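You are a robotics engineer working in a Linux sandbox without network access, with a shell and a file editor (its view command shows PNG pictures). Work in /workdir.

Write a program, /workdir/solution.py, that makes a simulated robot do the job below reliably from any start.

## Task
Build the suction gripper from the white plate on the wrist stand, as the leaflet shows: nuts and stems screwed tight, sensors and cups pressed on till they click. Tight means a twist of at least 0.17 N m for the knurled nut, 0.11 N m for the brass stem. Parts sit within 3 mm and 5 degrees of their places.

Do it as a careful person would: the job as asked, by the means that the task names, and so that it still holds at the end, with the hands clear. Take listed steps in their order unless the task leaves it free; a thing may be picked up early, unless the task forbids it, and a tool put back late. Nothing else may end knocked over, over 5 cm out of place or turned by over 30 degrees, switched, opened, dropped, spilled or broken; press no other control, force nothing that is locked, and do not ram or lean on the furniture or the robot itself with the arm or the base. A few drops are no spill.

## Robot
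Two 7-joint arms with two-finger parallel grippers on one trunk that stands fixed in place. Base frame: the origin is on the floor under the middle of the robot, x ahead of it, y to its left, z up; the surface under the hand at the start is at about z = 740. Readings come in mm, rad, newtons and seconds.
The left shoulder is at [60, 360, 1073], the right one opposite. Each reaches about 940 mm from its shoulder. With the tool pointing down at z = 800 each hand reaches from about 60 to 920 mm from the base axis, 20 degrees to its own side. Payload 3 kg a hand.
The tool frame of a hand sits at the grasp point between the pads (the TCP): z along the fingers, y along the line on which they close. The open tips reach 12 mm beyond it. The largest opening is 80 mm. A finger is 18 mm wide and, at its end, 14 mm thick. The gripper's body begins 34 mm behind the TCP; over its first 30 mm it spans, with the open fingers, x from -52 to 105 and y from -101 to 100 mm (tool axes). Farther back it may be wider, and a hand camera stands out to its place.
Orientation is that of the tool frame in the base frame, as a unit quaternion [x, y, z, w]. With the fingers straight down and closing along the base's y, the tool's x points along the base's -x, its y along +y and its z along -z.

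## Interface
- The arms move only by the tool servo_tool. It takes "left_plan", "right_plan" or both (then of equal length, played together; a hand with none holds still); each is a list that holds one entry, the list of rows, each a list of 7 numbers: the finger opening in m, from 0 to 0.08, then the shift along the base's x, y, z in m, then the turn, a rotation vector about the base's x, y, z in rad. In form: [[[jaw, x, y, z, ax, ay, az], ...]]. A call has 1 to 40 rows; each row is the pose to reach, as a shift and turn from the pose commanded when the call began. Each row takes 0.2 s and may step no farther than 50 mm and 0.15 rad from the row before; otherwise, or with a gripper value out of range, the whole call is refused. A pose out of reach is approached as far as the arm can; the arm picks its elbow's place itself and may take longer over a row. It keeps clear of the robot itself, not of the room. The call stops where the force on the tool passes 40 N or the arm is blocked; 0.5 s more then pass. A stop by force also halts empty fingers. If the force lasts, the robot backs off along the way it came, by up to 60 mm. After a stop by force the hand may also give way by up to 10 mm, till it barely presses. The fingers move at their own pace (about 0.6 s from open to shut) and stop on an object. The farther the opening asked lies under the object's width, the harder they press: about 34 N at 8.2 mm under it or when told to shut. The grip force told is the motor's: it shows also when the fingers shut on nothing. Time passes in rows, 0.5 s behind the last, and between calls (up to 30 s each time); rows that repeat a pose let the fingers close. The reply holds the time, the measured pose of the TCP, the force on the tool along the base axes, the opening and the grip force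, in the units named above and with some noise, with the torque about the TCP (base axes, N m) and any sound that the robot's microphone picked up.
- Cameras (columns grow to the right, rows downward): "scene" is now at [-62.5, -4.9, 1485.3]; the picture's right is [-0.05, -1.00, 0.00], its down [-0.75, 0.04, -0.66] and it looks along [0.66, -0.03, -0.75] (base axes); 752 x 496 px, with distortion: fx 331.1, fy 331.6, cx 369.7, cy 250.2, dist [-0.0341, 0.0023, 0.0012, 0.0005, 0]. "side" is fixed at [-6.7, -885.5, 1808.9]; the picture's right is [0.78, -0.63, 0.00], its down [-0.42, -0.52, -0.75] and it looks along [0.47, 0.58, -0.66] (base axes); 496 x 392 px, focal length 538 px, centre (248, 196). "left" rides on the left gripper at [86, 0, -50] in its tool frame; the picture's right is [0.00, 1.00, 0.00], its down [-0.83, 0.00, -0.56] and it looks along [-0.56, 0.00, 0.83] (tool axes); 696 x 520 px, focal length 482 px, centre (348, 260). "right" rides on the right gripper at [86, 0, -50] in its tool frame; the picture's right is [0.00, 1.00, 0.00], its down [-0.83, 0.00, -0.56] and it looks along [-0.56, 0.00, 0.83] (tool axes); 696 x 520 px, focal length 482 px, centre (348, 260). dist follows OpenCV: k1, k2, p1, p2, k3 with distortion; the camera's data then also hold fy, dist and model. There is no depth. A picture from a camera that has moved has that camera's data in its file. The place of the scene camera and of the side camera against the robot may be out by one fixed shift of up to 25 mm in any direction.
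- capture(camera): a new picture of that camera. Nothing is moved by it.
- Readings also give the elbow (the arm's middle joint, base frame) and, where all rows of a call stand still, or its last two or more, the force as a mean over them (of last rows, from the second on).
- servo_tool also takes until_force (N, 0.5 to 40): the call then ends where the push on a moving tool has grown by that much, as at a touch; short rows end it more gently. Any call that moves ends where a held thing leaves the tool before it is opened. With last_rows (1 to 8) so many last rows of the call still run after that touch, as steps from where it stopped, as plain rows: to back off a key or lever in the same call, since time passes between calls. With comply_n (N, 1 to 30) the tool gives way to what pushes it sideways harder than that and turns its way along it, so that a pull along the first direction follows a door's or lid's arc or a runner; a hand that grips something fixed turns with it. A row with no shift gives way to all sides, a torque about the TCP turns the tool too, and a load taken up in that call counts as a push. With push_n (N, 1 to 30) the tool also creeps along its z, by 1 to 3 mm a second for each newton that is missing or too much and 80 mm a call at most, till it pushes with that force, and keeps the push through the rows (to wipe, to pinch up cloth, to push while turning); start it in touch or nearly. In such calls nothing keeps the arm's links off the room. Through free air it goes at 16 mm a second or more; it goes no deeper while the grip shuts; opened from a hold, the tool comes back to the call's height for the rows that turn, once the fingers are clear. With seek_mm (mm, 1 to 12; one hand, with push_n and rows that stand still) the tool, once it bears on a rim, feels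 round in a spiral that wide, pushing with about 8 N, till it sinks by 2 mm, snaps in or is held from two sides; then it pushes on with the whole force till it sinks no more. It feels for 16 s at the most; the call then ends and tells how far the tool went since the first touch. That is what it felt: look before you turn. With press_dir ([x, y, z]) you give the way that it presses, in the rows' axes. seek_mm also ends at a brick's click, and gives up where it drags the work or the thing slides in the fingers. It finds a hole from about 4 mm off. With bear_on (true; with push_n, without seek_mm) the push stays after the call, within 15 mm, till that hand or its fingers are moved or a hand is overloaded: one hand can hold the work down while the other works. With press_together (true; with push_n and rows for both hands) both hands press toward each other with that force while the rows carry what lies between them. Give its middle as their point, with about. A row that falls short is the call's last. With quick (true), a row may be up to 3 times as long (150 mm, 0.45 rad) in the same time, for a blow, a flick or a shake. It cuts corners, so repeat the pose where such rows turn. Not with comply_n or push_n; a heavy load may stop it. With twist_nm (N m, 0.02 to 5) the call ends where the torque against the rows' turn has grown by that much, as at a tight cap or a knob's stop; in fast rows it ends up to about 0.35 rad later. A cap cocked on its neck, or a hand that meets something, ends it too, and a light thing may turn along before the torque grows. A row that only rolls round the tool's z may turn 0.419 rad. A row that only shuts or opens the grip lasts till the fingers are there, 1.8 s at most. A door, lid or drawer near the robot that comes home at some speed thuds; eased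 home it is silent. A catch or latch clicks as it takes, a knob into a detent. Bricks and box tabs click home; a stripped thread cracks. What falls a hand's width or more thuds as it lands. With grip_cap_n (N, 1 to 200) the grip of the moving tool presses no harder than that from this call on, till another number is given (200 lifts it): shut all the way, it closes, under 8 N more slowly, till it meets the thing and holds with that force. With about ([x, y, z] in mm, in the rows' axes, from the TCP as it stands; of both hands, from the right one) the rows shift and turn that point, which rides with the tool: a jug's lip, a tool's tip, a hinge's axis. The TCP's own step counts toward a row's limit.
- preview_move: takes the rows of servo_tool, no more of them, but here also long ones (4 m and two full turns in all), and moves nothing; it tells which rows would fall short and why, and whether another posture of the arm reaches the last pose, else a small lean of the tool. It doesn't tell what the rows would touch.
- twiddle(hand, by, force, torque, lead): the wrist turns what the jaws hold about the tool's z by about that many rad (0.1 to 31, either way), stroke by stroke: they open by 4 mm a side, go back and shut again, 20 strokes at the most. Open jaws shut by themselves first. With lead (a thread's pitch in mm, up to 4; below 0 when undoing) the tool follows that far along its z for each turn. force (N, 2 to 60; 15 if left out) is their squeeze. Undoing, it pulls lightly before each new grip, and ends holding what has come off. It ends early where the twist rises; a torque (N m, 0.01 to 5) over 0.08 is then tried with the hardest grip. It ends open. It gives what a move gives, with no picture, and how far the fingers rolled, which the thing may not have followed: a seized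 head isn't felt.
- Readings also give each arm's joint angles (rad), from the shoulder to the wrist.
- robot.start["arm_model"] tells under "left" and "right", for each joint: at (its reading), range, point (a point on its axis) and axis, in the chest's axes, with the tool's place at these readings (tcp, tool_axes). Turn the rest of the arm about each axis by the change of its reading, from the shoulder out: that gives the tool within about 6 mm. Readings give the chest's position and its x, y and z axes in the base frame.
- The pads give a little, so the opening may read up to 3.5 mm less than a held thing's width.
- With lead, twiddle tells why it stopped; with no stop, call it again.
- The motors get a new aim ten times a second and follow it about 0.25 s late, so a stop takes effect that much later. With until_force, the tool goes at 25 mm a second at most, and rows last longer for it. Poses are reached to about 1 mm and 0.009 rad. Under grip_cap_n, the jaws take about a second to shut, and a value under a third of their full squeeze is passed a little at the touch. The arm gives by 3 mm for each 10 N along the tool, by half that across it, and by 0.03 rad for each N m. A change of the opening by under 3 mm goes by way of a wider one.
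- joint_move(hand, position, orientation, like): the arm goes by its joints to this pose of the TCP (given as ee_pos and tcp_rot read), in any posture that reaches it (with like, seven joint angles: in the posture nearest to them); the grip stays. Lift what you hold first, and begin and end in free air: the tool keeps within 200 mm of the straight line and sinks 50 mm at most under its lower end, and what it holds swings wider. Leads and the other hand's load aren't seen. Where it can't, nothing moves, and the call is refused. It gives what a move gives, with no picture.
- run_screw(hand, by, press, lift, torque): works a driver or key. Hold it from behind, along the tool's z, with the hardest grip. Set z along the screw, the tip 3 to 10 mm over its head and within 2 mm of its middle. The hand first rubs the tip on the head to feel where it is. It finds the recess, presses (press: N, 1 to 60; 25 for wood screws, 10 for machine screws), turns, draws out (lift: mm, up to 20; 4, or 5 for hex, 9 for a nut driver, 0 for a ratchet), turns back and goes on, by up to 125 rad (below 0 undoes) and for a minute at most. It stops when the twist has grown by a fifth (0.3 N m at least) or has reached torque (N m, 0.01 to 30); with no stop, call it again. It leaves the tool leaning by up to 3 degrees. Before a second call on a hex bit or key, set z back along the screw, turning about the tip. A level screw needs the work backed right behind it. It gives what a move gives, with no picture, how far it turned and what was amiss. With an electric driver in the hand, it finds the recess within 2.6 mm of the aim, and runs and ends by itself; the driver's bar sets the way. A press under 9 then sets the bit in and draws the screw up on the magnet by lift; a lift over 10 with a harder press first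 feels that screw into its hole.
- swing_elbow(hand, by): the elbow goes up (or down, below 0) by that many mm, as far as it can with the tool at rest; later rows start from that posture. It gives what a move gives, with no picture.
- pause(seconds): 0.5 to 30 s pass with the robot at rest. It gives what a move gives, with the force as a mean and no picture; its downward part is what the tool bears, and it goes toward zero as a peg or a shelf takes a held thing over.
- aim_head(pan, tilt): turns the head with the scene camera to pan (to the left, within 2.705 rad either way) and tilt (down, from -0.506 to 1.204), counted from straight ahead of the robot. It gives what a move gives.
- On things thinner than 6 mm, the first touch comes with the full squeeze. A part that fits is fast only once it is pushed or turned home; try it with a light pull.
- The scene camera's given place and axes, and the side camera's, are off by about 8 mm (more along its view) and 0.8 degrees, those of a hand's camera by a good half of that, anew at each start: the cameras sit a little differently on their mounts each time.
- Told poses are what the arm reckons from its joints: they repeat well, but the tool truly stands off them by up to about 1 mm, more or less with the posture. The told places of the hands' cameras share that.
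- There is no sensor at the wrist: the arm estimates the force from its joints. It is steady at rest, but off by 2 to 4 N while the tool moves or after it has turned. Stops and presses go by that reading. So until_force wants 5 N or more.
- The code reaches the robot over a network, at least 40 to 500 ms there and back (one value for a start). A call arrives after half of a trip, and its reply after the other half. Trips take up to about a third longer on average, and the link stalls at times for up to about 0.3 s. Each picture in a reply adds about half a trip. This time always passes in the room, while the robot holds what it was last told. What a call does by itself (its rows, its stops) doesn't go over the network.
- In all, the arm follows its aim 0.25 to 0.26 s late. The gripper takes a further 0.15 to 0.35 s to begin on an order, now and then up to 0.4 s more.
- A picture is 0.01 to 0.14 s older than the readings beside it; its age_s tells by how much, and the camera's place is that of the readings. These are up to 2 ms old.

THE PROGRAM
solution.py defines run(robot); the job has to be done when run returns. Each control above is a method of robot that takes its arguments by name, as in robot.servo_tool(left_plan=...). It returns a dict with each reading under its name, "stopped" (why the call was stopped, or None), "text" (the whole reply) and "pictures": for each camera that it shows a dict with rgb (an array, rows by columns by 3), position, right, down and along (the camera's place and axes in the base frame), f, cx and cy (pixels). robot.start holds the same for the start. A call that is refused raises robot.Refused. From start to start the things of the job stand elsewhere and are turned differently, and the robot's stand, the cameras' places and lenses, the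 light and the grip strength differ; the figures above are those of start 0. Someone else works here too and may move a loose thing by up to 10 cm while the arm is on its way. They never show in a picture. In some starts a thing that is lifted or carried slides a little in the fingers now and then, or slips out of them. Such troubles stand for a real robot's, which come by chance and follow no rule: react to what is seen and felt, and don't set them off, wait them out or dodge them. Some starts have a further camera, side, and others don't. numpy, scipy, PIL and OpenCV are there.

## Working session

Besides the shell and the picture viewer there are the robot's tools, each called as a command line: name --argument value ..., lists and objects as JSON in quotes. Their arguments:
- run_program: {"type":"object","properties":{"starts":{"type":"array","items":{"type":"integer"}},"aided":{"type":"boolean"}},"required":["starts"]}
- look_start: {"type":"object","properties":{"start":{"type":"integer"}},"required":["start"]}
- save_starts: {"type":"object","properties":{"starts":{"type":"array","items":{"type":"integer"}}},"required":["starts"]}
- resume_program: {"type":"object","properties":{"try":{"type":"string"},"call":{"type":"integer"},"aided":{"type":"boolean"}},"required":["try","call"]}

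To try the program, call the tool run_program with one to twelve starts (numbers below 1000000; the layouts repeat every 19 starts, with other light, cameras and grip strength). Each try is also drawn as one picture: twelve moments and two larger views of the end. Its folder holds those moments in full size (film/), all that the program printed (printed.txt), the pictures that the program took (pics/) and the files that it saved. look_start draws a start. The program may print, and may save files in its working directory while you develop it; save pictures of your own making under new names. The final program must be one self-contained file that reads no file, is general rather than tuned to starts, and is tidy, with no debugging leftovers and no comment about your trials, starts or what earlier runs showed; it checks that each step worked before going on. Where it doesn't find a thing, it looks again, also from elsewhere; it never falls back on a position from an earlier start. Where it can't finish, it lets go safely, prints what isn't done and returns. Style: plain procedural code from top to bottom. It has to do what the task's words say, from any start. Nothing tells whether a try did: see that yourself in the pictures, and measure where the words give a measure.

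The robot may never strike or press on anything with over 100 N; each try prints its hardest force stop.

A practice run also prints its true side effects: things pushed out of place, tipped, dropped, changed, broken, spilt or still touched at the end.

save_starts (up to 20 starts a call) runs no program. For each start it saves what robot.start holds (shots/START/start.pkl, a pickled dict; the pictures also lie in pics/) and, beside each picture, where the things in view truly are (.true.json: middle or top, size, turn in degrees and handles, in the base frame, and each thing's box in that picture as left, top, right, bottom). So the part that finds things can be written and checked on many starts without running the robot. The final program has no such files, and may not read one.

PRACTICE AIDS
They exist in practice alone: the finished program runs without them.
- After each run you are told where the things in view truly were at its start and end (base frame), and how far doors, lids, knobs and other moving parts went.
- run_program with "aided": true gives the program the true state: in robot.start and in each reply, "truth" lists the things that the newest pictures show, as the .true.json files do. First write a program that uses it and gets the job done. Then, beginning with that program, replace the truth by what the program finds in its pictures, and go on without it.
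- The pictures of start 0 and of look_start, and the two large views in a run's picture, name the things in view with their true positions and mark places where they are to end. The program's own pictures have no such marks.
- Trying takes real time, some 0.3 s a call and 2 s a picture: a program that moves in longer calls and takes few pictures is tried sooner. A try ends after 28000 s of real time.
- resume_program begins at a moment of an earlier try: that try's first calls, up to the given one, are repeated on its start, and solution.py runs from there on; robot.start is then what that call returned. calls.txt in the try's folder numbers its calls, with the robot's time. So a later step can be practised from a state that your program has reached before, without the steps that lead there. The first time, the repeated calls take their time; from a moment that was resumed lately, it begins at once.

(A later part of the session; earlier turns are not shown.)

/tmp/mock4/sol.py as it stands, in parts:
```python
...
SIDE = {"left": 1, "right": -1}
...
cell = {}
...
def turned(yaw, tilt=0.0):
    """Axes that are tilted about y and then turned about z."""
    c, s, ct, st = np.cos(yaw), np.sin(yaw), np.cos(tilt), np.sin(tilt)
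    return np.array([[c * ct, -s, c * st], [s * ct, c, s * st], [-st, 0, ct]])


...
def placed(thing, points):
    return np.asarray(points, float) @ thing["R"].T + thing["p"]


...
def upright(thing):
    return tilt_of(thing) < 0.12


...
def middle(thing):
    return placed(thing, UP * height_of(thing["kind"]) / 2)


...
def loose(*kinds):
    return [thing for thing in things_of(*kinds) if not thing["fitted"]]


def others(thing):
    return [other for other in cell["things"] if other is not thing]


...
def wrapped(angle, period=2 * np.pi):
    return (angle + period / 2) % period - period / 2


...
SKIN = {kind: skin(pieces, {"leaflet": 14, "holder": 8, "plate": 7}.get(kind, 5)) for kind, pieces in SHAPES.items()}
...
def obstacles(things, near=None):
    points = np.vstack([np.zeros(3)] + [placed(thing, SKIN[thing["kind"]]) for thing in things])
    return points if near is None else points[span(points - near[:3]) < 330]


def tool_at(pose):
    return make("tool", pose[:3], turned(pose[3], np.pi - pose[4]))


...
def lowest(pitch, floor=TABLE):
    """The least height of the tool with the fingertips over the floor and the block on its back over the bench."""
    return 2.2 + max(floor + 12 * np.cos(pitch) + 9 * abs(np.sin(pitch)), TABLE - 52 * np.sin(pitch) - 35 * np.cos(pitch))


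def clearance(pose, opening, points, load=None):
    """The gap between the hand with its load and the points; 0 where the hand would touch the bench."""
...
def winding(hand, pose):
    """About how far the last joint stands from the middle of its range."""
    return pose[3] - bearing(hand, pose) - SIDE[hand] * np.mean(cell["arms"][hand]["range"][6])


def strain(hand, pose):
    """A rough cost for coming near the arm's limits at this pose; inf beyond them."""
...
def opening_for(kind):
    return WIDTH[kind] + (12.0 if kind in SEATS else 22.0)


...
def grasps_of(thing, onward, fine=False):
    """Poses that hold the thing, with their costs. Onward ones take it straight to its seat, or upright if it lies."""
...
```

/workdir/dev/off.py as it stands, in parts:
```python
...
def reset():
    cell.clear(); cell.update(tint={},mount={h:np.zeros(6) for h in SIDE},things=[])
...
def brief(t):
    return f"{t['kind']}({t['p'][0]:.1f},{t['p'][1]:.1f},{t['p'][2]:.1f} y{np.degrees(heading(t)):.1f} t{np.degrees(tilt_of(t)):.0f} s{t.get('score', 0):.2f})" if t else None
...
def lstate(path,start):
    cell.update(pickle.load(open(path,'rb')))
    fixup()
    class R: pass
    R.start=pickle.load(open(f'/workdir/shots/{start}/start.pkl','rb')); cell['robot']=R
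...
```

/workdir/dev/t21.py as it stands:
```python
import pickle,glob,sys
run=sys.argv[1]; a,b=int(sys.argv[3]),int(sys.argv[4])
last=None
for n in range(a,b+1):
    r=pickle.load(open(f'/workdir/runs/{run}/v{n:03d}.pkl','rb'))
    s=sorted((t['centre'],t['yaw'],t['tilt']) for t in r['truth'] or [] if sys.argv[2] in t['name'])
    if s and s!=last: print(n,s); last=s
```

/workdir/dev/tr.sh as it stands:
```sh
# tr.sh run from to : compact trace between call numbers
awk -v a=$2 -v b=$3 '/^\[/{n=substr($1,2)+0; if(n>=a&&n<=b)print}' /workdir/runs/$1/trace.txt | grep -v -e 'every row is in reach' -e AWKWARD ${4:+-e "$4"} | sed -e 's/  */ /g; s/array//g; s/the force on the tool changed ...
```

run_program --starts '[31,33,34,35,37,42,32,36]' --aided true

```text
start 31: the program ran to its end; ended at 2707 s after 1766 calls; force stops 0; side effects: none; picture: runs/017_start31/film.png
truly, at the start (base frame, mm): spacer block middle [744.0, -210.0, 749.0], turned -77.0 degrees; white tool plate middle [520.0, 50.0, 756.0], turned -90.0 degrees; knurled nut middle [480.0, 377.0, 747.0], turned -104.0 degrees; knurled nut middle [463.0, 264.0, 747.0], turned 93.0 degrees; brass stem middle [668.0, 100.0, 767.0], turned 17.0 degrees; brass stem middle [453.0, 190.0, 757.0], turned -8.0 degrees; brass stem middle [528.0, 426.0, 757.0], turned 105.0 degrees; brass stem middle [603.0, 159.0, 757.0], turned -124.0 degrees; part sensor middle [669.0, 164.0, 762.0], turned 164.0 degrees; part sensor middle [770.0, -9.0, 762.0], turned 7.0 degrees; suction cup middle [726.0, 83.0, 755.0], turned 155.0 degrees; suction cup middle [711.0, -100.0, 755.0], turned -88.0 degrees; suction cup middle [438.0, -316.0, 755.0], turned -6.0 degrees; suction cup middle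 [626.0, -71.0, 755.0], turned -13.0 degrees; stem holder middle [640.0, 355.0, 748.0], turned -90.0 degrees; plate rest middle [520.0, 50.0, 746.0], turned -90.0 degrees
truly, at the end (base frame, mm): spacer block middle [660.0, 50.0, 799.0], turned -90.0 degrees; white tool plate middle [660.0, 51.0, 812.0], turned -90.0 degrees; knurled nut middle [660.0, 24.0, 823.0], turned -66.0 degrees; knurled nut middle [660.0, 76.0, 823.0], turned -54.0 degrees; brass stem middle [660.0, -114.0, 826.0], turned 30.0 degrees; brass stem middle [660.0, -34.0, 826.0], turned -29.0 degrees; brass stem middle [661.0, 136.0, 826.0], turned 29.0 degrees; brass stem middle [661.0, 216.0, 826.0], turned -151.0 degrees; part sensor middle [661.0, 176.0, 828.0], turned 104.0 degrees; part sensor middle [660.0, -74.0, 828.0], turned -78.0 degrees; suction cup middle [661.0, 136.0, 847.0], turned 86.0 degrees; suction cup middle [660.0, -114.0, 847.0], turned -45.0 degrees; suction cup middle [661.0, 216.0, 847.0], turned -36.0 degrees; suction cup middle [660.0, -34.0, 847.0], turned 46.0 degrees; stem holder middle [640.0, 355.0, 748.0], turned -90.0 degrees
Setback with the spacer: the sensor has slipped out of the fingers
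Setback with the spacer: the cup has slipped out of the fingers
Setback with the spacer: the sensor has slipped out of the fingers
Setback with the spacer: no spacer can be picked up
Setback with the spacer: the cup has slipped out of the fingers
Setback with the spacer: the sensor has slipped out of the fingers
Setback with the spacer: the cup has slipped out of the fingers
Setback with the plate: the plate has slipped out of the fingers
Setback with the nut: the nut has slipped out of the fingers
Setback with the nut: the nut has slipped out of the fingers
Setback with the stem: the stem has slipped out of the fingers
The suction gripper is built.
time 2706.8 calls 1766 pictures 372 setbacks 11

start 33: the program ran to its end; ended at 2372 s after 1427 calls; force stops 0; side effects: none; picture: runs/017_start33/film.png
truly, at the start (base frame, mm): spacer block middle [744.0, -454.0, 749.0], turned 147.0 degrees; white tool plate middle [476.0, -25.0, 756.0], turned -103.0 degrees; knurled nut middle [519.0, 230.0, 747.0], turned -98.0 degrees; knurled nut middle [579.0, 143.0, 747.0], turned -82.0 degrees; brass stem middle [502.0, 344.0, 757.0], turned 110.0 degrees; brass stem middle [599.0, 373.0, 757.0], turned 172.0 degrees; brass stem middle [583.0, 69.0, 757.0], turned 60.0 degrees; brass stem middle [506.0, 289.0, 757.0], turned -49.0 degrees; part sensor middle [545.0, 317.0, 762.0], turned -175.0 degrees; part sensor middle [770.0, 345.0, 762.0], turned 56.0 degrees; suction cup middle [686.0, -249.0, 755.0], turned -35.0 degrees; suction cup middle [576.0, -280.0, 755.0], turned -71.0 degrees; suction cup middle [716.0, -152.0, 755.0], turned 35.0 degrees; suction cup middle [623.0, -199.0, 755.0], turned 79.0 degrees; stem holder middle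 [640.0, 255.0, 748.0], turned -90.0 degrees; plate rest middle [476.0, -25.0, 746.0], turned -103.0 degrees
truly, at the end (base frame, mm): spacer block middle [660.0, -50.0, 799.0], turned -90.0 degrees; white tool plate middle [661.0, -50.0, 812.0], turned -90.0 degrees; knurled nut middle [660.0, -24.0, 823.0], turned -155.0 degrees; knurled nut middle [660.0, -76.0, 823.0], turned -60.0 degrees; brass stem middle [661.0, -135.0, 826.0], turned 90.0 degrees; brass stem middle [661.0, 115.0, 826.0], turned 30.0 degrees; brass stem middle [661.0, -215.0, 826.0], turned -29.0 degrees; brass stem middle [661.0, 35.0, 826.0], turned -151.0 degrees; part sensor middle [661.0, 75.0, 828.0], turned 95.0 degrees; part sensor middle [661.0, -175.0, 828.0], turned 101.0 degrees; suction cup middle [661.0, 35.0, 847.0], turned 51.0 degrees; suction cup middle [661.0, 115.0, 847.0], turned -7.0 degrees; suction cup middle [661.0, -215.0, 847.0], turned 90.0 degrees; suction cup middle [661.0, -135.0, 847.0], turned 139.0 degrees
Setback with the spacer: the stem has slipped out of the fingers
Setback with the spacer: the cup is no longer where it was
Setback with the spacer: the nut has slipped out of the fingers
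Setback with the nut: the nut has slipped out of the fingers
Setback with the nut: the cup is no longer where it was
Setback with the nut: the nut has slipped out of the fingers
Setback with the cup: the cup has slipped out of the fingers
Setback with the cup: the fingers did not get round the cup
Setback with the cup: no loose cup is to be seen
Setback with the cup: the cup has slipped out of the fingers
The suction gripper is built.
time 2371.8 calls 1427 pictures 364 setbacks 10

start 34: the program ran to its end; ended at 2078 s after 1212 calls; force stops 0; side effects: none; picture: runs/017_start34/film.png
truly, at the start (base frame, mm): spacer block middle [749.0, -239.0, 749.0], turned 121.0 degrees; white tool plate middle [604.0, 13.0, 756.0], turned -94.0 degrees; knurled nut middle [793.0, 119.0, 747.0], turned 129.0 degrees; knurled nut middle [730.0, 160.0, 747.0], turned 174.0 degrees; brass stem middle [484.0, 125.0, 757.0], turned -159.0 degrees; brass stem middle [858.0, 432.0, 757.0], turned -139.0 degrees; brass stem middle [566.0, 310.0, 757.0], turned 106.0 degrees; brass stem middle [784.0, 57.0, 757.0], turned -83.0 degrees; part sensor middle [504.0, 47.0, 762.0], turned 107.0 degrees; part sensor middle [879.0, 356.0, 762.0], turned 142.0 degrees; suction cup middle [803.0, -114.0, 755.0], turned 21.0 degrees; suction cup middle [779.0, -442.0, 755.0], turned -147.0 degrees; suction cup middle [468.0, -77.0, 755.0], turned -31.0 degrees; suction cup middle [659.0, -225.0, 755.0], turned -8.0 degrees; stem holder middle [690.0, 305.0, 748.0], turned -90.0 degrees; plate rest middle [604.0, 13.0, 746.0], turned -94.0 degrees
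truly, at the end (base frame, mm): spacer block middle [710.0, 0.0, 799.0], turned 90.0 degrees; white tool plate middle [711.0, 0.0, 812.0], turned -90.0 degrees; knurled nut middle [710.0, -26.0, 823.0], turned 8.0 degrees; knurled nut middle [710.0, 26.0, 823.0], turned -16.0 degrees; brass stem middle [711.0, -165.0, 826.0], turned -150.0 degrees; brass stem middle [711.0, -85.0, 826.0], turned -30.0 degrees; brass stem middle [710.0, 165.0, 826.0], turned -30.0 degrees; brass stem middle [710.0, 85.0, 826.0], turned -89.0 degrees; part sensor middle [711.0, -125.0, 828.0], turned 151.0 degrees; part sensor middle [710.0, 125.0, 828.0], turned 38.0 degrees; suction cup middle [710.0, 85.0, 847.0], turned -95.0 degrees; suction cup middle [710.0, 165.0, 847.0], turned 167.0 degrees; suction cup middle [711.0, -165.0, 847.0], turned 28.0 degrees; suction cup middle [711.0, -85.0, 847.0], turned 141.0 degrees
Setback with the spacer: the nut is no longer where it was
Setback with the spacer: the nut has slipped out of the fingers
Setback with the nut: the nut has slipped out of the fingers
Setback with the sensor: the sensor has slipped out of the fingers
Setback with the cup: the cup has slipped out of the fingers
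Setback with the cup: the cup has slipped out of the fingers
The suction gripper is built.
time 2077.7 calls 1212 pictures 275 setbacks 6

start 35: the program ran to its end; ended at 2087 s after 1065 calls; force stops 0; side effects: none; picture: runs/017_start35/film.png
truly, at the start (base frame, mm): spacer block middle [512.0, -252.0, 749.0], turned -158.0 degrees; white tool plate middle [548.0, 45.0, 756.0], turned -92.0 degrees; knurled nut middle [530.0, 361.0, 747.0], turned -78.0 degrees; knurled nut middle [468.0, 291.0, 747.0], turned 68.0 degrees; brass stem middle [760.0, 147.0, 757.0], turned 103.0 degrees; brass stem middle [687.0, 98.0, 767.0], turned 178.0 degrees; brass stem middle [777.0, 324.0, 757.0], turned -43.0 degrees; brass stem middle [781.0, 235.0, 757.0], turned -157.0 degrees; part sensor middle [635.0, 222.0, 762.0], turned 3.0 degrees; part sensor middle [801.0, 103.0, 762.0], turned -7.0 degrees; suction cup middle [441.0, -41.0, 755.0], turned 19.0 degrees; suction cup middle [679.0, -93.0, 755.0], turned -72.0 degrees; suction cup middle [693.0, -236.0, 755.0], turned -130.0 degrees; suction cup middle [608.0, -271.0, 755.0], turned 144.0 degrees; stem holder middle [640.0, 355.0, 748.0], turned -90.0 degrees; plate rest middle [548.0, 45.0, 746.0], turned -92.0 degrees
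truly, at the end (base frame, mm): spacer block middle [660.0, 51.0, 799.0], turned -90.0 degrees; white tool plate middle [660.0, 51.0, 812.0], turned -90.0 degrees; knurled nut middle [660.0, 24.0, 823.0], turned 171.0 degrees; knurled nut middle [660.0, 76.0, 823.0], turned -114.0 degrees; brass stem middle [659.0, -114.0, 826.0], turned -12.0 degrees; brass stem middle [660.0, -34.0, 826.0], turned 150.0 degrees; brass stem middle [661.0, 136.0, 826.0], turned -150.0 degrees; brass stem middle [662.0, 216.0, 826.0], turned 150.0 degrees; part sensor middle [659.0, -74.0, 828.0], turned 32.0 degrees; part sensor middle [661.0, 176.0, 828.0], turned -97.0 degrees; suction cup middle [660.0, -34.0, 847.0], turned 64.0 degrees; suction cup middle [659.0, -114.0, 847.0], turned -27.0 degrees; suction cup middle [662.0, 216.0, 847.0], turned 154.0 degrees; suction cup middle [661.0, 136.0, 847.0], turned 88.0 degrees; stem holder middle [640.0, 355.0, 748.0], turned -90.0 degrees
Setback with the spacer: the plate has slipped out of the fingers
Setback with the nut: the nut has slipped out of the fingers
Setback with the stem: the stem has slipped out of the fingers
Setback with the stem: the stem is no longer where it was
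Setback with the cup: the cup has slipped out of the fingers
The suction gripper is built.
time 2086.8 calls 1065 pictures 241 setbacks 5

start 37: the program ran to its end; ended at 1929 s after 1098 calls; force stops 0; side effects: none; picture: runs/017_start37/film.png
truly, at the start (base frame, mm): spacer block middle [428.0, -280.0, 749.0], turned 108.0 degrees; white tool plate middle [520.0, -50.0, 756.0], turned -90.0 degrees; knurled nut middle [708.0, 76.0, 747.0], turned -54.0 degrees; knurled nut middle [585.0, 65.0, 747.0], turned 16.0 degrees; brass stem middle [482.0, 316.0, 757.0], turned 43.0 degrees; brass stem middle [669.0, 133.0, 757.0], turned 142.0 degrees; brass stem middle [533.0, 218.0, 757.0], turned -172.0 degrees; brass stem middle [596.0, -85.0, 757.0], turned -131.0 degrees; part sensor middle [447.0, 77.0, 762.0], turned -129.0 degrees; part sensor middle [850.0, 286.0, 762.0], turned 177.0 degrees; suction cup middle [639.0, -225.0, 755.0], turned -107.0 degrees; suction cup middle [713.0, -183.0, 755.0], turned -49.0 degrees; suction cup middle [631.0, -350.0, 755.0], turned 71.0 degrees; suction cup middle [492.0, -400.0, 755.0], turned -131.0 degrees; stem holder middle [640.0, 255.0, 748.0], turned -90.0 degrees; plate rest middle [520.0, -50.0, 746.0], turned -90.0 degrees
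truly, at the end (base frame, mm): spacer block middle [660.0, -50.0, 799.0], turned 90.0 degrees; white tool plate middle [660.0, -50.0, 812.0], turned -90.0 degrees; knurled nut middle [660.0, -24.0, 823.0], turned -126.0 degrees; knurled nut middle [660.0, -76.0, 823.0], turned -62.0 degrees; brass stem middle [660.0, 115.0, 826.0], turned -90.0 degrees; brass stem middle [660.0, -135.0, 826.0], turned 151.0 degrees; brass stem middle [660.0, 35.0, 826.0], turned -150.0 degrees; brass stem middle [660.0, -215.0, 826.0], turned -30.0 degrees; part sensor middle [660.0, 75.0, 828.0], turned 171.0 degrees; part sensor middle [660.0, -175.0, 828.0], turned -107.0 degrees; suction cup middle [660.0, -215.0, 847.0], turned -47.0 degrees; suction cup middle [660.0, 115.0, 847.0], turned -94.0 degrees; suction cup middle [660.0, 35.0, 847.0], turned 131.0 degrees; suction cup middle [660.0, -135.0, 847.0], turned 3.0 degrees
Setback with the spacer: the stem has slipped out of the fingers
Setback with the spacer: the stem is no longer where it was
Setback with the spacer: the right arm fell short
Setback with the spacer: the spacer has slid in the fingers
Setback with the spacer: the spacer has slipped out of the fingers
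Setback with the cup: the cup has slipped out of the fingers
The suction gripper is built.
time 1929.1 calls 1098 pictures 249 setbacks 6

start 42: the program ran to its end; ended at 2881 s after 1539 calls; force stops 0; side effects: none; picture: runs/017_start42/film.png
truly, at the start (base frame, mm): spacer block middle [613.0, -165.0, 749.0], turned 94.0 degrees; white tool plate middle [513.0, -77.0, 756.0], turned -90.0 degrees; knurled nut middle [436.0, 158.0, 747.0], turned -151.0 degrees; knurled nut middle [530.0, 152.0, 747.0], turned -77.0 degrees; brass stem middle [873.0, 232.0, 757.0], turned 23.0 degrees; brass stem middle [726.0, 461.0, 757.0], turned 123.0 degrees; brass stem middle [523.0, 380.0, 757.0], turned 27.0 degrees; brass stem middle [692.0, 108.0, 757.0], turned -147.0 degrees; part sensor middle [724.0, 242.0, 748.0], turned -103.0 degrees; part sensor middle [443.0, 208.0, 762.0], turned 142.0 degrees; suction cup middle [697.0, -166.0, 755.0], turned 74.0 degrees; suction cup middle [763.0, -49.0, 755.0], turned -8.0 degrees; suction cup middle [639.0, -296.0, 755.0], turned -75.0 degrees; suction cup middle [734.0, -338.0, 755.0], turned -126.0 degrees; stem holder middle [646.0, 314.0, 748.0], turned -102.0 degrees; plate rest middle [513.0, -77.0, 746.0], turned -90.0 degrees
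truly, at the end (base frame, mm): spacer block middle [661.0, 0.0, 799.0], turned 90.0 degrees; white tool plate middle [660.0, 1.0, 812.0], turned -90.0 degrees; knurled nut middle [660.0, -26.0, 823.0], turned -170.0 degrees; knurled nut middle [660.0, 26.0, 823.0], turned -6.0 degrees; brass stem middle [660.0, -84.0, 826.0], turned -30.0 degrees; brass stem middle [659.0, 166.0, 826.0], turned -29.0 degrees; brass stem middle [660.0, 86.0, 826.0], turned -90.0 degrees; brass stem middle [661.0, -164.0, 826.0], turned -30.0 degrees; part sensor middle [659.0, 126.0, 828.0], turned -123.0 degrees; part sensor middle [660.0, -124.0, 828.0], turned 172.0 degrees; suction cup middle [661.0, -164.0, 847.0], turned 134.0 degrees; suction cup middle [660.0, 86.0, 847.0], turned -53.0 degrees; suction cup middle [659.0, 166.0, 847.0], turned 4.0 degrees; suction cup middle [660.0, -84.0, 847.0], turned -36.0 degrees
Setback with the plate: the plate has slipped out of the fingers
Setback with the nut: the nut has slipped out of the fingers
Setback with the nut: the nut has slipped out of the fingers
Setback with the stem: the stem has slipped out of the fingers
Setback with the stem: the sensor has slipped out of the fingers
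Setback with the stem: the sensor has slipped out of the fingers
Setback with the stem: the stem is no longer where it was
Setback with the stem: the stem has slipped out of the fingers
Setback with the sensor: the sensor has slipped out of the fingers
Setback with the cup: the cup has slipped out of the fingers
The suction gripper is built.
time 2880.4 calls 1539 pictures 370 setbacks 10

start 32: the program ran to its end; ended at 1720 s after 938 calls; force stops 0; side effects: none; picture: runs/017_start32/film.png
truly, at the start (base frame, mm): spacer block middle [738.0, -209.0, 749.0], turned -8.0 degrees; white tool plate middle [543.0, -87.0, 756.0], turned -85.0 degrees; knurled nut middle [565.0, 195.0, 747.0], turned -5.0 degrees; knurled nut middle [805.0, 75.0, 747.0], turned 144.0 degrees; brass stem middle [561.0, 252.0, 757.0], turned 104.0 degrees; brass stem middle [766.0, 386.0, 757.0], turned 121.0 degrees; brass stem middle [862.0, 198.0, 757.0], turned -172.0 degrees; brass stem middle [602.0, 150.0, 757.0], turned -2.0 degrees; part sensor middle [742.0, 113.0, 762.0], turned 65.0 degrees; part sensor middle [807.0, 165.0, 762.0], turned 141.0 degrees; suction cup middle [828.0, -107.0, 755.0], turned -42.0 degrees; suction cup middle [512.0, -387.0, 755.0], turned -50.0 degrees; suction cup middle [631.0, -314.0, 755.0], turned 30.0 degrees; suction cup middle [821.0, -352.0, 755.0], turned -143.0 degrees; plate rest middle [543.0, -87.0, 746.0], turned -85.0 degrees; stem holder middle [690.0, 255.0, 748.0], turned -90.0 degrees
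truly, at the end (base frame, mm): spacer block middle [710.0, -50.0, 799.0], turned 90.0 degrees; white tool plate middle [710.0, -50.0, 812.0], turned -90.0 degrees; knurled nut middle [710.0, -24.0, 823.0], turned -23.0 degrees; knurled nut middle [710.0, -76.0, 823.0], turned 159.0 degrees; brass stem middle [711.0, 35.0, 826.0], turned 30.0 degrees; brass stem middle [711.0, 115.0, 826.0], turned 30.0 degrees; brass stem middle [710.0, -215.0, 826.0], turned -90.0 degrees; brass stem middle [710.0, -135.0, 826.0], turned -31.0 degrees; part sensor middle [696.0, -149.0, 748.0], turned 133.0 degrees; part sensor middle [710.0, -175.0, 828.0], turned -126.0 degrees; suction cup middle [472.0, -163.0, 755.0], turned -63.0 degrees; suction cup middle [512.0, -387.0, 755.0], turned -50.0 degrees; suction cup middle [631.0, -314.0, 755.0], turned 30.0 degrees; suction cup middle [821.0, -352.0, 755.0], turned -143.0 degrees; stem holder middle [690.0, 255.0, 748.0], turned -90.0 degrees; plate rest middle [543.0, -87.0, 746.0], turned -85.0 degrees
Setback with the spacer: the cup is no longer where it was
Setback with the sensor: the sensor has slipped out of the fingers
Setback with the sensor: the sensor has slipped out of the fingers
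Setback with the sensor: no sensor can be picked up
Setback with the sensor: no sensor can be picked up
Setback with the sensor: no sensor can be picked up
time 1719.2 calls 938 pictures 236 setbacks 6

start 36: the program ran to its end; ended at 1098 s after 722 calls; force stops 0; side effects: none; picture: runs/017_start36/film.png
truly, at the start (base frame, mm): spacer block middle [682.0, -478.0, 749.0], turned -139.0 degrees; white tool plate middle [567.0, -113.0, 756.0], turned -90.0 degrees; knurled nut middle [787.0, 257.0, 747.0], turned 14.0 degrees; knurled nut middle [858.0, 187.0, 747.0], turned 156.0 degrees; brass stem middle [498.0, 124.0, 757.0], turned -36.0 degrees; brass stem middle [790.0, -142.0, 749.0], turned 109.0 degrees; brass stem middle [776.0, 55.0, 757.0], turned 43.0 degrees; brass stem middle [638.0, -111.0, 757.0], turned -163.0 degrees; part sensor middle [568.0, 151.0, 762.0], turned 162.0 degrees; part sensor middle [674.0, 8.0, 762.0], turned -1.0 degrees; suction cup middle [722.0, -393.0, 755.0], turned 86.0 degrees; suction cup middle [816.0, -176.0, 755.0], turned 76.0 degrees; suction cup middle [669.0, -275.0, 755.0], turned 14.0 degrees; suction cup middle [787.0, -244.0, 755.0], turned -117.0 degrees; stem holder middle [690.0, 205.0, 748.0], turned -90.0 degrees; plate rest middle [567.0, -113.0, 746.0], turned -90.0 degrees
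truly, at the end (base frame, mm): spacer block middle [710.0, -99.0, 799.0], turned -90.0 degrees; white tool plate middle [591.0, -111.0, 756.0], turned -89.0 degrees; knurled nut middle [787.0, 257.0, 747.0], turned 14.0 degrees; knurled nut middle [472.0, 252.0, 747.0], turned 164.0 degrees; brass stem middle [498.0, 124.0, 757.0], turned -36.0 degrees; brass stem middle [455.0, 180.0, 757.0], turned -114.0 degrees; brass stem middle [581.0, 215.0, 757.0], turned 43.0 degrees; brass stem middle [471.0, 54.0, 757.0], turned -163.0 degrees; part sensor middle [568.0, 151.0, 762.0], turned 162.0 degrees; part sensor middle [508.0, 198.0, 762.0], turned -1.0 degrees; suction cup middle [722.0, -393.0, 755.0], turned 86.0 degrees; suction cup middle [472.0, -253.0, 755.0], turned 47.0 degrees; suction cup middle [490.0, -163.0, 755.0], turned 17.0 degrees; suction cup middle [472.0, -19.0, 755.0], turned -117.0 degrees; plate rest middle [566.0, -113.0, 746.0], turned -90.0 degrees; leaflet middle [998.0, -97.0, 873.0], turned -96.0 degrees
Setback with the plate: the plate has slipped out of the fingers
Setback with the plate: the stem has slipped out of the fingers
Setback with the plate: the right arm fell short
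Setback with the plate: the plate has slipped out of the fingers
Setback with the plate: the cup has slipped out of the fingers
Setback with the plate: no plate can be picked up
Setback with the plate: no plate can be picked up
Setback with the plate: no plate can be picked up
time 1098.3 calls 722 pictures 197 setbacks 8
```

```bash
cd /workdir/dev; for s in 31 32 33 34 35 36 37 42; do echo == $s puts $(grep -c "] PUT" ../runs/017_start$s/trace.txt) drops $(grep -c "PRACTICE" ../runs/017_start$s/trace.txt); grep "DRAW OUT\|SETBACK" ../runs/017_start$s/trace.txt | grep -v "slipped" | sed 's/  */ /g; s/run>fit_part>//' | cut -c1-170; done; ls ../runs/017_start36/state* ../runs/017_start32/state* | tr '\n' ' ' | sed 's/..\/runs\/017_start//g'
```

```text
== 31 puts 22 drops 9
[542 731s p105] SETBACK no spacer can be picked up @ fetch
[817 1168s p169] DRAW OUT right cup(469.7,-146.5,749.6 y-22.6 t66 s0.62) [ 494.37 -172.54 757.19 -1.05 -0.6 ] -15.70098431294883
== 32 puts 5 drops 1
[91 158s p28] SETBACK the cup is no longer where it was @ make_room>shift>inspect
[681 1164s p136] DRAW OUT left sensor(668.3,-162.8,748.0 y33.1 t90 s0.61) [ 658.17 -158.22 757.13 -2.88 -0.74] -2.5518094428882714
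[804 1418s p176] SETBACK no sensor can be picked up @ fetch
[872 1575s p206] SETBACK no sensor can be picked up @ fetch
[938 1719s p236] SETBACK no sensor can be picked up @ fetch
== 33 puts 14 drops 6
[126 206s p42] SETBACK the cup is no longer where it was @ make_room>shift>inspect
[466 739s p125] SETBACK the cup is no longer where it was @ make_room>shift>inspect
[1190 1959s p284] SETBACK the fingers did not get round the cup @ fetch>pick_up
[1288 2139s p321] SETBACK no loose cup is to be seen @ fetch
[1325 2199s p337] DRAW OUT left cup(610.4,32.1,749.6 y94.7 t66 s0.73) [609.26 45.76 768.19 -2.88 -1.02] -40.442070859340234
[1367 2263s p353] DRAW OUT right cup(566.0,14.8,749.6 y119.7 t66 s0.79) [559.19 26.71 757.19 2.36 -0.6 ] -45.0
== 34 puts 13 drops 5
[50 98s p22] SETBACK the nut is no longer where it was @ make_room>shift>inspect
== 35 puts 9 drops 4
[487 963s p118] DRAW OUT right stem(560.7,-106.0,749.5 y79.2 t90 s0.65) [563.86 -89.32 757.19 2.35 -0.6 ] -45.0
[506 1004s p121] SETBACK the stem is no longer where it was @ make_room>shift>inspect
== 36 puts 18 drops 4
[359 560s p87] SETBACK the right arm fell short @ look_at_seat>look_closely>look_from>travel>move>send>send
[583 890s p157] SETBACK no plate can be picked up @ fetch
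[652 995s p177] SETBACK no plate can be picked up @ fetch
[722 1098s p197] SETBACK no plate can be picked up @ fetch
== 37 puts 12 drops 2
[230 408s p57] SETBACK the stem is no longer where it was @ make_room>shift>inspect
[293 511s p74] SETBACK the right arm fell short @ make_room>shift>put_down>travel>move>send>send
[382 653s p98] SETBACK the spacer has slid in the fingers @ bring_over
== 42 puts 20 drops 9
[902 1670s p215] DRAW OUT right stem(580.2,189.3,749.5 y-83.3 t90 s0.72) [582.16 172.4 757.19 2.88 -0.6 ] -44.20088786068457
[920 1712s p218] SETBACK the stem is no longer where it was @ make_room>shift>inspect
[1260 2350s p302] DRAW OUT right sensor(597.3,66.5,748.0 y70.2 t90 s0.60) [596.22 92.65 756.99 2.62 -0.81] -44.51043427239468
32/state118.pkl 32/state190.pkl 32/state219.pkl 32/state295.pkl 32/state378.pkl 32/state43.pkl 32/state431.pkl 32/state487.pkl 32/state541.pkl 32/state595.pkl 32/state679.pkl 32/state746.pkl 32/state797.pkl 32/state866.pkl 32/state932.pkl 36/state248.pkl 36/state292.pkl 36/state337.pkl 36/state416.pkl 36/state43.pkl 36/state464.pkl 36/state542.pkl 36/state610.pkl 36/state679.pkl 
```

```bash
cd /workdir/dev; cat > ev.sh <<'E'
# ev.sh run from to : events only
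W=${W:-150} bash tr.sh $1 $2 $3 | grep "GRASP\|PUT\|DRAW\|SETBACK\|PRACTICE\|STEP\|GONE\|EXTRA" | sed 's/ load .*opening/ open/; s/run>fit_part>//; s/\([0-9][0-9][0-9]\)\.[0-9]*/\1/g; s/ [0-9]*s p/ p/'
E
bash ev.sh 017_start36 248 600; W=220 bash tr.sh 017_start36 357 359;  W=220 bash tr.sh 017_start37 290 293
```

```text
[248 p54] STEP ('plate', 0) cpu 72
[262 p58] GRASP right plate(566,-113,752 y90.0 t0 s0.92) [566 -113 761 1.57 0.] open 55.7
[263 p58] PRACTICE DROP plate 2 4 [566 -112 817] fit_part>fetch>pick_up>move
[264 p58] SETBACK the plate has slipped out of the fingers @ fetch>pick_up>move>send>send
[292 p70] STEP ('plate', 0) cpu 83
[305 p72] GRASP left stem(456,180,749 y-142 t90 s0.64) [439 168 756 0.65 0.44] open 20.4
[306 p72] PRACTICE DROP stem 1 5 [421 154 806] make_room>shift>pick_up>move
[307 p72] SETBACK the stem has slipped out of the fingers @ make_room>shift>pick_up>move>send>send
[337 p84] STEP ('plate', 0) cpu 95
[350 p86] GRASP right stem(455,180,749 y-143 t90 s0.63) [439 167 756 0.64 0.44] open 20.7
[355 p87] PUT right stem(453,180,740 y-26.8 t0 s0.63) [447 182 774 2.73 -1.13]
[359 p87] SETBACK the right arm fell short @ look_at_seat>look_closely>look_from>travel>move>send>send
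[391 p99] EXTRA nut(932,-102,751 y-4.1 t90 s0.43)
[416 p111] STEP ('plate', 0) cpu 137
[430 p115] GRASP right plate(566,-113,752 y90.4 t0 s0.85) [566 -113 761 1.58 0.] open 55.7
[432 p115] PRACTICE DROP plate 4 8 [638 -106 858] fit_part>bring_over>travel>move
[433 p115] SETBACK the plate has slipped out of the fingers @ bring_over>travel>move>send>send
[464 p129] STEP ('plate', 0) cpu 147
[475 p131] GRASP left cup(491,-53.7,740 y-0.0 t0 s0.92) [491 -53.67 765 -0.79 0.] open 35.0
[480 p132] PUT left cup(472,-18.3,740 y-0.0 t0 s0.92) [472 -18. 765 -0.79 0.]
[494 p134] GRASP left cup(491,-180,739 y-0.0 t0 s0.90) [491 -180 764 -1.05 0.] open 35.0
[499 p135] PUT left cup(489,-125,740 y-0.0 t0 s0.90) [490 -126 765 -1.05 0.]
[512 p137] GRASP left cup(489,-125,740 y-0.0 t0 s0.93) [489 -125 765 -0.79 0.] open 36.4
[514 p137] PRACTICE DROP cup 2 4 [508 -161 794] shift>put_down>travel>move
[515 p137] SETBACK the cup has slipped out of the fingers @ make_room>shift>put_down>travel>move>send>send
[542 p149] STEP ('plate', 0) cpu 170
[553 p151] GRASP right cup(504,-161,740 y-0.0 t0 s0.95) [504 -161 765 0.52 0.] open 36.4
[558 p152] PUT right cup(472,-108,740 y0.2 t0 s0.95) [472 -108 765 0.52 0.]
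[571 p154] GRASP right cup(472,-108,740 y0.2 t0 s0.96) [472 -108 765 0.53 0.] open 36.4
[576 p155] PUT right cup(489,-161,740 y0.5 t0 s0.96) [490 -162 765 0.53 0.]
[583 p157] SETBACK no plate can be picked up @ fetch
[357 558s p87] R 3 {'until_force': 30} [401.5 202.6 796.6] off [0.01 0.19 0.27] 0.003 F [0.8 -0.9 -0.3] Tz -0.05 open 32.8 0.0 q [0.9 1. 0.4 -1.5 -0.6] 
[359 560s p87] R 19 [401.5 202.5 914.2] off [308.88 -261.66 52.8] 1.576 F [0.5 -0.3 -0.9] Tz 0.08 open 78.1 0.1 q [0.9 0.7 0.5 -1.4 -0.8] ['right hand out of reach, approached as far as the arm can: row 3 (row 3: the arm
[359 560s p87] SETBACK the right arm fell short @ run>fit_part>look_at_seat>look_closely>look_from>travel>move>send>send
[290 506s p74] R 2 {'until_force': 12} [412.5 -83.3 756.9] off [-0.36 0.06 -0.01] 0.004 F [-1.1 0.7 -1.1] Tz 0.0 open 33.2 0.1 q [2.9 -0.9 -2.2 0.8 -1.5] 
[291 507s p74] R 1 {'grip_cap_n': 200} [412.5 -83.4 756.8] off [-0.25 0.14 0.09] 0.002 F [-1.2 2.4 -0.8] Tz -0.03 open 20.6 43.8 q [2.9 -0.9 -2.2 0.8 -1.5] 
[291 507s p74] GRASP right stem(421.7,-65.2,749.5 y-118.0 t90 s0.63) [412.14 -83.24 756.89 1.08 0.44] load [-15.27 0. 15.34] opening 20.6
[292 509s p74] R 6 [401. -104. 806.6] off [0.15 0.08 0.05] 0.004 F [-0.6 0.5 -1.2] Tz 0.03 open 20.6 44.2 q [2.7 -0.6 -2. 0.9 -1.5] 
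[293 511s p74] R 22 [409.9 -107.9 850.4] off [133.2 -50.63 -39.93] 1.967 F [0.4 1.7 -1.9] Tz 0.05 open 20.6 44.1 q [2.9 -0.2 -2.2 0.3 -0.7] ['right hand out of reach, approached as far as the arm can: row 4 (row 4: joint
[293 511s p74] SETBACK the right arm fell short @ run>fit_part>make_room>shift>put_down>travel>move>send>send
```

```bash
cd /workdir/dev; W=200 bash tr.sh 017_start32 681 712 | grep -v "^.\{0,22\}[LR] [12][0-9] \[" | head -12;  bash ev.sh 017_start32 595 800; python t21.py 017_start32 sensor 100 180
```

```text
[681 1164s p136] DRAW OUT left sensor(668.3,-162.8,748.0 y33.1 t90 s0.61) [658.17 -158.22 757.13 -2.88 -0.74] -2.5518094428882714
[682 1171s p136] L 31 [619.6 -168.9 801.3] off [-0.52 0.26 0.14] 0.003 F [7.4 3.6 10.9] Tz 0.64 open 63.8 0.0 q [1.2 1. -0.5 -0.6 -1.4] 
[683 1174s p136] L 7 {'until_force': 12} [657.6 -157.8 757.7] off [0.57 -0.42 -0.57] 0.002 F [-1.6 0.5 0.4] Tz -0.23 open 63.8 0.0 q [1.1 1.2 -0.5 -0.5 -1.5] 
[684 1178s p136] L 1 {'grip_cap_n': 15} [657.5 -157.9 757.5] off [0.5 -0.19 -0.2] 0.002 F [-1.7 -0.5 0.1] Tz -0.33 open 0.0 18.1 q [1.1 1.2 -0.5 -0.5 -1.5] 
[685 1181s p136] SETBACK the sensor has slipped out of the fingers @ run>fit_part>make_room>shift><genexpr>>draw_out>move>send>send
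[686 1182s p136] L 1 [592.8 -175.5 830.7] off [0.12 -0.07 0.19] 0.002 F [-1.6 0.5 0.8] Tz -0.32 open 8.0 0.1 q [1.3 0.9 -0.5 -0.6 -1.4] 
[687 1185s p136] L 3 {'until_force': 30} [557.6 -185.3 871.6] off [-0.57 0.21 -0.17] 0.002 F [0.6 0.2 -2.1] Tz 0.16 open 8.0 0.0 q [1.3 0.8 -0.5 -0.6 -1.4] 
[688 1192s p136] L 30 [445.3 420.1 1099.9] off [-0.3 -0.1 0.1] 0.005 F [-3. -3.6 -5.3] Tz -0.3 open 79.8 0.0 q [0.9 -0.6 -0.9 -0.4 0.2] 
[690 1194s p137] L 5 [594.7 420.9 1100.2] off [0.3 -0.9 -0.2] 0.005 F [-3.7 -2.3 -5.6] Tz -0.24 open 79.8 0.1 q [1. 0.2 -1.2 0.1 -0.2] 
[692 1197s p138] L 5 [750.5 420.6 1099.5] off [-0.5 -0.6 0.56] 0.006 F [-3.1 -2.6 -5.7] Tz -0.22 open 79.8 0.1 q [0.4 0.8 -0.9 0.5 -0.3] 
[694 1200s p139] L 7 [740.2 149.2 1099.8] off [-0.2 0.8 0.2] 0.005 F [-4.1 -2.7 -6.3] Tz -0.24 open 79.8 0.1 q [0.6 0.9 -0.7 0.6 0.1] 
[696 1202s p140] L 5 [594.8 149.6 1099.7] off [0.2 0.4 0.3] 0.006 F [-4.8 -1.7 -4.3] Tz -0.45 open 79.8 0.1 q [1.3 0.3 -1. 0.3 0.1] 
[595 p102] STEP ('sensor', -125) cpu 80
[611 p106] GRASP right sensor(616,71.9,739 y-0.0 t0 s0.89) [616 71.88 771 -0. 0.] open 15.0
[614 p106] PRACTICE DROP sensor 7 11 [691 -175 869] fit_part>bring_over>travel>move
[615 p106] SETBACK the sensor has slipped out of the fingers @ bring_over>travel>move>send>send
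[679 p136] STEP ('sensor', -125) cpu 125
[681 p136] DRAW OUT left sensor(668,-162,748 y33.1 t90 s0.61) [658 -158 757 -2.88 -0.74] -2.5518094428882714
[685 p136] SETBACK the sensor has slipped out of the fingers @ make_room>shift><genexpr>>draw_out>move>send>send
[720 p152] EXTRA nut(696,-147,740 y-0.0 t0 s0.40)
[746 p164] STEP ('sensor', -125) cpu 192
[767 p168] GRASP left sensor(806,164,739 y0.0 t0 s0.88) [806 164 771 -0.26 0.] open 15.0
[772 p169] PUT left sensor(616,91.0,740 y-0.0 t0 s0.88) [616 90. 772 -0.26 0.]
[785 p171] GRASP right sensor(615,90.7,739 y-0.0 t0 s0.87) [615 90.73 771 -0. 0.] open 14.7
[797 p174] STEP ('sensor', 125) cpu 196
100 [([616.0, 72.0, 762.0], 65.0, 0), ([807.0, 165.0, 762.0], 141.0, 0)]
107 [([686.0, -151.0, 748.0], 123.0, 90), ([807.0, 165.0, 762.0], 141.0, 0)]
137 [([696.0, -149.0, 748.0], 133.0, 90), ([807.0, 165.0, 762.0], 141.0, 0)]
169 [([616.0, 90.0, 793.0], 140.0, 0), ([696.0, -149.0, 748.0], 133.0, 90)]
170 [([616.0, 90.0, 762.0], 140.0, 0), ([696.0, -149.0, 748.0], 133.0, 90)]
172 [([696.0, -149.0, 748.0], 133.0, 90), ([711.0, -175.0, 860.0], -126.0, 0)]
173 [([696.0, -149.0, 748.0], 133.0, 90), ([710.0, -175.0, 828.0], -126.0, 0)]
```

```bash
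cd /workdir/dev; cat > t15.py <<'E'
exec(open('off.py').read())
reset(); lstate('/workdir/runs/'+sys.argv[1],4)
print(*[brief(t) for t in cell['things']])
p=loose(sys.argv[2])[0]
for g,c in grasps_of(p,True):
    if abs(g[3])<2 and c<1:
        print(g,c,[strain(h,g) for h in SIDE],sorted((round(float(clearance(g,opening_for(p['kind']),obstacles([t],p['p']))),1),t['kind']) for t in others(p))[:3])
E
python t15.py 017_start36/state610.pkl plate; grep "SURVEY" ../runs/017_start36/trace.txt | grep -o "^[^S]*\| plate([^)]*)" | tr -d '\n'; echo; bash ev.sh 017_start31 400 640 | cut -c1-110; W=250 bash tr.sh 017_start31 520 542 | tail -n 5
```

```text
stand(710.3,-99.2,740.0 y89.8 t0 s0.91) rest(566.8,-112.2,740.0 y90.1 t0 s0.00) spacer(709.5,-98.1,790.0 y89.8 t0 s0.84) plate(591.0,-110.8,752.0 y90.7 t0 s0.82) holder(690.2,206.2,740.0 y90.1 t0 s0.88) leaflet(999.8,-97.7,740.0 y83.9 t0 s0.75) stem(454.7,180.4,740.0 y-3.7 t0 s0.76) cup(490.0,-161.8,740.0 y-0.0 t0 s0.81) stem(498.1,124.5,740.0 y25.3 t0 s0.77) sensor(568.1,151.6,740.0 y0.0 t0 s0.83) cup(721.0,-392.1,740.0 y0.0 t0 s0.83) sensor(507.9,198.5,740.0 y-0.0 t0 s0.79) stem(581.0,215.7,740.0 y-14.7 t0 s0.77) nut(472.1,252.2,740.0 y-0.0 t0 s0.72) cup(471.8,-252.4,740.0 y0.0 t0 s0.83) stem(470.9,54.4,740.0 y10.1 t0 s0.73) nut(787.1,258.4,740.0 y0.0 t0 s0.75) cup(472.4,-18.2,740.0 y-0.0 t0 s0.85)
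[ 591.05 -110.75  761.     -1.56    0.  ] 0.0 [0.0, inf] [(0.0, 'spacer'), (5.0, 'stand'), (9.1, 'rest')]
[ 591.05 -110.75  761.      1.58    0.  ] 0.0 [inf, 0.0] [(0.0, 'spacer'), (5.0, 'stand'), (9.1, 'rest')]
[43 70s p20]  plate(566.8,-112.2,752.0 y90.1 t0 s0.92)[292 457s p70]  plate(567.2,-112.7,752.0 y90.5 t0 s0.91)[337 523s p84]  plate(567.3,-112.5,752.0 y90.4 t0 s0.90)[391 590s p99]  plate(924.6,-63.2,740.0 y90.4 t0 s0.60)[416 639s p111]  plate(566.0,-112.6,752.0 y90.5 t0 s0.85)[464 721s p129]  plate(591.2,-110.6,752.0 y90.7 t0 s0.84)[542 829s p149]  plate(591.1,-110.6,752.0 y90.7 t0 s0.84)[610 926s p169]  plate(591.0,-110.8,752.0 y90.7 t0 s0.82)[679 1028s p189]  plate(591.1,-110.6,752.0 y90.7 t0 s0.85)
[542 p105] SETBACK no spacer can be picked up @ fetch
[571 p117] STEP ('spacer', 0) cpu 187
[584 p119] GRASP left cup(434,-220,770 y0.0 t180 s0.84) [433 -220 757 -0.79 0.44] open 33.8
[586 p119] PRACTICE DROP cup 12 16 [433 -231 806] shift>put_down>travel>move
[587 p119] SETBACK the cup has slipped out of the fingers @ make_room>shift>put_down>travel>move>send>send
[614 p131] STEP ('spacer', 0) cpu 204
[634 p133] GRASP left stem(668,100,750 y16.3 t0 s0.81) [668 100 772 1.33 -0.66] open 18.2
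[639 p134] PUT left stem(418,234,740 y18.1 t0 s0.81) [418 234 762 1.33 -0.66]
[540 730s p105] preview right [741.74 -211.41 755.12 -1.35 0.11] 9 right hand would fall short: row 8, 9 (row 8: the arm would meet the other arm; short by 36.0 mm and 0.0 rad; no clear posture reaches the last pose from here)
[541 731s p105] L 24 [395.6 -151.3 979.5] off [-15.6 711.3 60.5] 2.459 F [-0.3 -0.7 -0.6] Tz -0.15 open 27.6 0.1 q [1.8 0.8 -0.7 -0.6 -1.] ['left hand out of reach, approached as far as the arm can: row 1 (row 1: the arm would meet the other arm; sho
[542 731s p105] preview right [737.85 -212.32 755.12 1.8 0.11] 6 right hand would fall short: row 5, 6 (row 5: the arm would meet the other arm; short by 22.0 mm and 0.0 rad; no clear posture reaches the last pose from here; it does with the tool tur
[542 731s p105] PLAN None
[542 731s p105] SETBACK no spacer can be picked up @ run>fit_part>fetch
```

```bash
cd /workdir/runs; grep -H "send.*out of reach" 01[567]*/trace.txt | sed 's/\/trace.txt//; s/  */ /g; s/F \[.*q \[/q [/; s/hand out of reach, approached as far as the arm can//; s/\.[0-9]* / /g' | awk '{k=$1; sub(/:.*/,"",k); c[k]++; if(c[k]<=4) print}' | cut -c1-230
```

```text
015_start27:[586 1176s p136] send right 7 {} [ 740 -182 1099.9] off [-0 32 0.14] 0 q [ 2 -1 -1 -1 0.6] ['right : row 6 (row 6: joint 1 at its end (1 is at the shoulder); short by 33 mm and 0 rad)']
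017_start31:[434 668s p103] send left 28 {} [ 395 -151 923.4] off [-15 711 116.6] 2 q [ 1 0 -0 -0 -0.9] ['left : row 4 (row 4: the arm would meet the other arm; short by 36 mm and 0 rad)']
017_start31:[436 670s p103] send left 25 {} [ 395 -151 923.1] off [-15 711 116.9] 2 q [ 1 0 -0 -0 -0.9] ['left : row 1 (row 1: the arm would meet the other arm; short by 39 mm and 0 rad)']
017_start31:[438 670s p103] send left 25 {} [ 395 -151 923.2] off [-15 711 116.8] 2 q [ 1 0 -0 -0 -0.9] ['left : row 1 (row 1: the arm would meet the other arm; short by 39 mm and 0 rad)']
017_start31:[440 672s p103] send left 25 {} [ 395 -151 923.1] off [-15 711 116.9] 2 q [ 1 0 -0 -0 -0.9] ['left : row 1 (row 1: the arm would meet the other arm; short by 39 mm and 0 rad)']
017_start33:[475 754s p128] send left 7 {} [ 740 182 1099.7] off [ -0 -32 0.37] 0 q [ 2 -1 -1 -1 0.6] ['left : row 6 (row 6: joint 1 at its end (1 is at the shoulder); short by 33 mm and 0 rad)']
017_start36:[359 560s p87] send right 19 {} [401 202 914.2] off [ 308 -261 52 ] 1 q [ 0 0 0 -1 -0.8] ['right : row 3 (row 3: the arm would meet the other arm; short by 11 mm and 0 rad)']
017_start36:[361 562s p87] send right 3 {'until_force': 30} [401 202 913.8] off [-45 19 23.86] 0 q [ 0 0 0 -1 -0.8] ['right : row 1 (row 1: the arm would meet the other arm; short by 27 mm and 0 rad)']
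017_start36:[362 563s p87] send right 29 {} [401 202 913.9] off [ 43 -622 186.1] 2 q [ 0 0 0 -1 -0.8] ['right : row 1 (row 1: the arm would meet the other arm; short by 37 mm and 0 rad)']
017_start36:[364 564s p88] send right 29 {} [401 202 913.8] off [ 193 -622 186.2] 2 q [ 0 0 0 -1 -0.8] ['right : row 1 (row 1: the arm would meet the other arm; short by 37 mm and 0 rad)']
017_start37:[293 511s p74] send right 22 {} [ 409 -107 850.4] off [133 -50 -39.93] 1 q [ 2 -0 -2 0 -0.7] ['right : row 4 (row 4: joint 1 at its end (1 is at the shoulder); short by 8 mm and 0 rad)']
017_start42:[1291 2439s p306] send left 3 {'until_force': 30} [512 111 798.3] off [ -9 -22 10.09] 0 q [ 2 -1 -1 -2 -0.5] ['left : row 2 (row 2: joint 1, 2 at its end (1 is at the shoulder); short by 26 mm and 0 rad)']
```

```bash
cd /workdir/dev; cat > t25.py <<'E'
exec(open('off.py').read())
reset(); lstate('/workdir/runs/'+sys.argv[1],4)
t=[t for t in loose(sys.argv[2]) if not upright(t)][0]; print(brief(t),middle(t))
body=placed(t,SKIN[t['kind']])
for yaw in np.radians([165,180,195]):
  for pitch in (-.6,-.74,-.84,-.95,-1.02):
    out=[]
    for short in (20,14,8,2):
        g=np.array([*(middle(t) + short * turned(yaw)[:, 0])[:2], lowest(pitch), yaw, pitch])
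        local=(body-g[:3])@tool_at(g)['R']
        out.append((min((round(float(clearance(g,64,obstacles([o],t['p']))),1),o['kind']) for o in others(t)),round(float(np.mean((abs(local[:, 0]) < 9) & (local[:, 2] < 12))),2)))
    print(round(np.degrees(yaw)),pitch,[round(float(strain(h,g+[0,0,0,wrapped(winding(h,g))-winding(h,g),0])),1) for h in SIDE],*out)
E
python t25.py 017_start32/state679.pkl sensor
```

```text
sensor(668.3,-162.8,748.0 y33.1 t90 s0.61) [ 687.16 -150.49  748.  ]
165 -0.6 [5.5, 2.7] ((0.0, 'plate'), 0.14) ((0.0, 'plate'), 0.22) ((0.0, 'plate'), 0.26) ((0.0, 'plate'), 0.32)
165 -0.74 [5.4, 3.6] ((0.0, 'spacer'), 0.14) ((0.0, 'plate'), 0.25) ((0.0, 'plate'), 0.23) ((0.0, 'plate'), 0.35)
165 -0.84 [5.5, 4.2] ((0.0, 'stand'), 0.14) ((0.0, 'spacer'), 0.24) ((0.0, 'plate'), 0.24) ((0.0, 'plate'), 0.32)
165 -0.95 [5.7, 4.8] ((0.0, 'stand'), 0.03) ((0.0, 'stand'), 0.06) ((0.0, 'plate'), 0.08) ((0.0, 'plate'), 0.07)
165 -1.02 [6.0, 5.1] ((2.7, 'stand'), 0.0) ((0.0, 'stand'), 0.01) ((0.0, 'plate'), 0.01) ((0.0, 'plate'), 0.0)
180 -0.6 [6.2, 4.4] ((0.0, 'stand'), 0.16) ((0.0, 'stand'), 0.23) ((0.0, 'stand'), 0.24) ((0.0, 'stand'), 0.23)
180 -0.74 [5.9, 5.5] ((0.0, 'stand'), 0.16) ((0.0, 'stand'), 0.24) ((0.0, 'stand'), 0.24) ((0.0, 'stand'), 0.23)
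180 -0.84 [5.9, 6.1] ((0.0, 'stand'), 0.15) ((0.0, 'stand'), 0.23) ((0.0, 'stand'), 0.23) ((0.0, 'stand'), 0.23)
180 -0.95 [5.7, inf] ((1.4, 'stand'), 0.05) ((1.6, 'stand'), 0.06) ((0.1, 'stand'), 0.08) ((0.3, 'stand'), 0.05)
180 -1.02 [5.6, inf] ((4.7, 'stand'), 0.0) ((4.6, 'stand'), 0.03) ((4.5, 'stand'), 0.01) ((4.6, 'stand'), 0.01)
195 -0.6 [8.0, 6.8] ((0.0, 'plate'), 0.19) ((0.0, 'plate'), 0.24) ((0.0, 'plate'), 0.23) ((0.0, 'plate'), 0.19)
195 -0.74 [7.8, 7.9] ((0.0, 'stand'), 0.18) ((0.0, 'stand'), 0.24) ((0.0, 'plate'), 0.23) ((0.0, 'plate'), 0.2)
195 -0.84 [7.9, inf] ((0.0, 'stand'), 0.19) ((0.0, 'stand'), 0.23) ((0.0, 'stand'), 0.2) ((0.0, 'plate'), 0.21)
195 -0.95 [7.8, inf] ((0.1, 'stand'), 0.05) ((0.0, 'stand'), 0.06) ((0.2, 'stand'), 0.05) ((0.0, 'plate'), 0.05)
195 -1.02 [7.8, inf] ((4.3, 'stand'), 0.0) ((4.2, 'stand'), 0.01) ((0.4, 'plate'), 0.01) ((0.0, 'plate'), 0.01)
```

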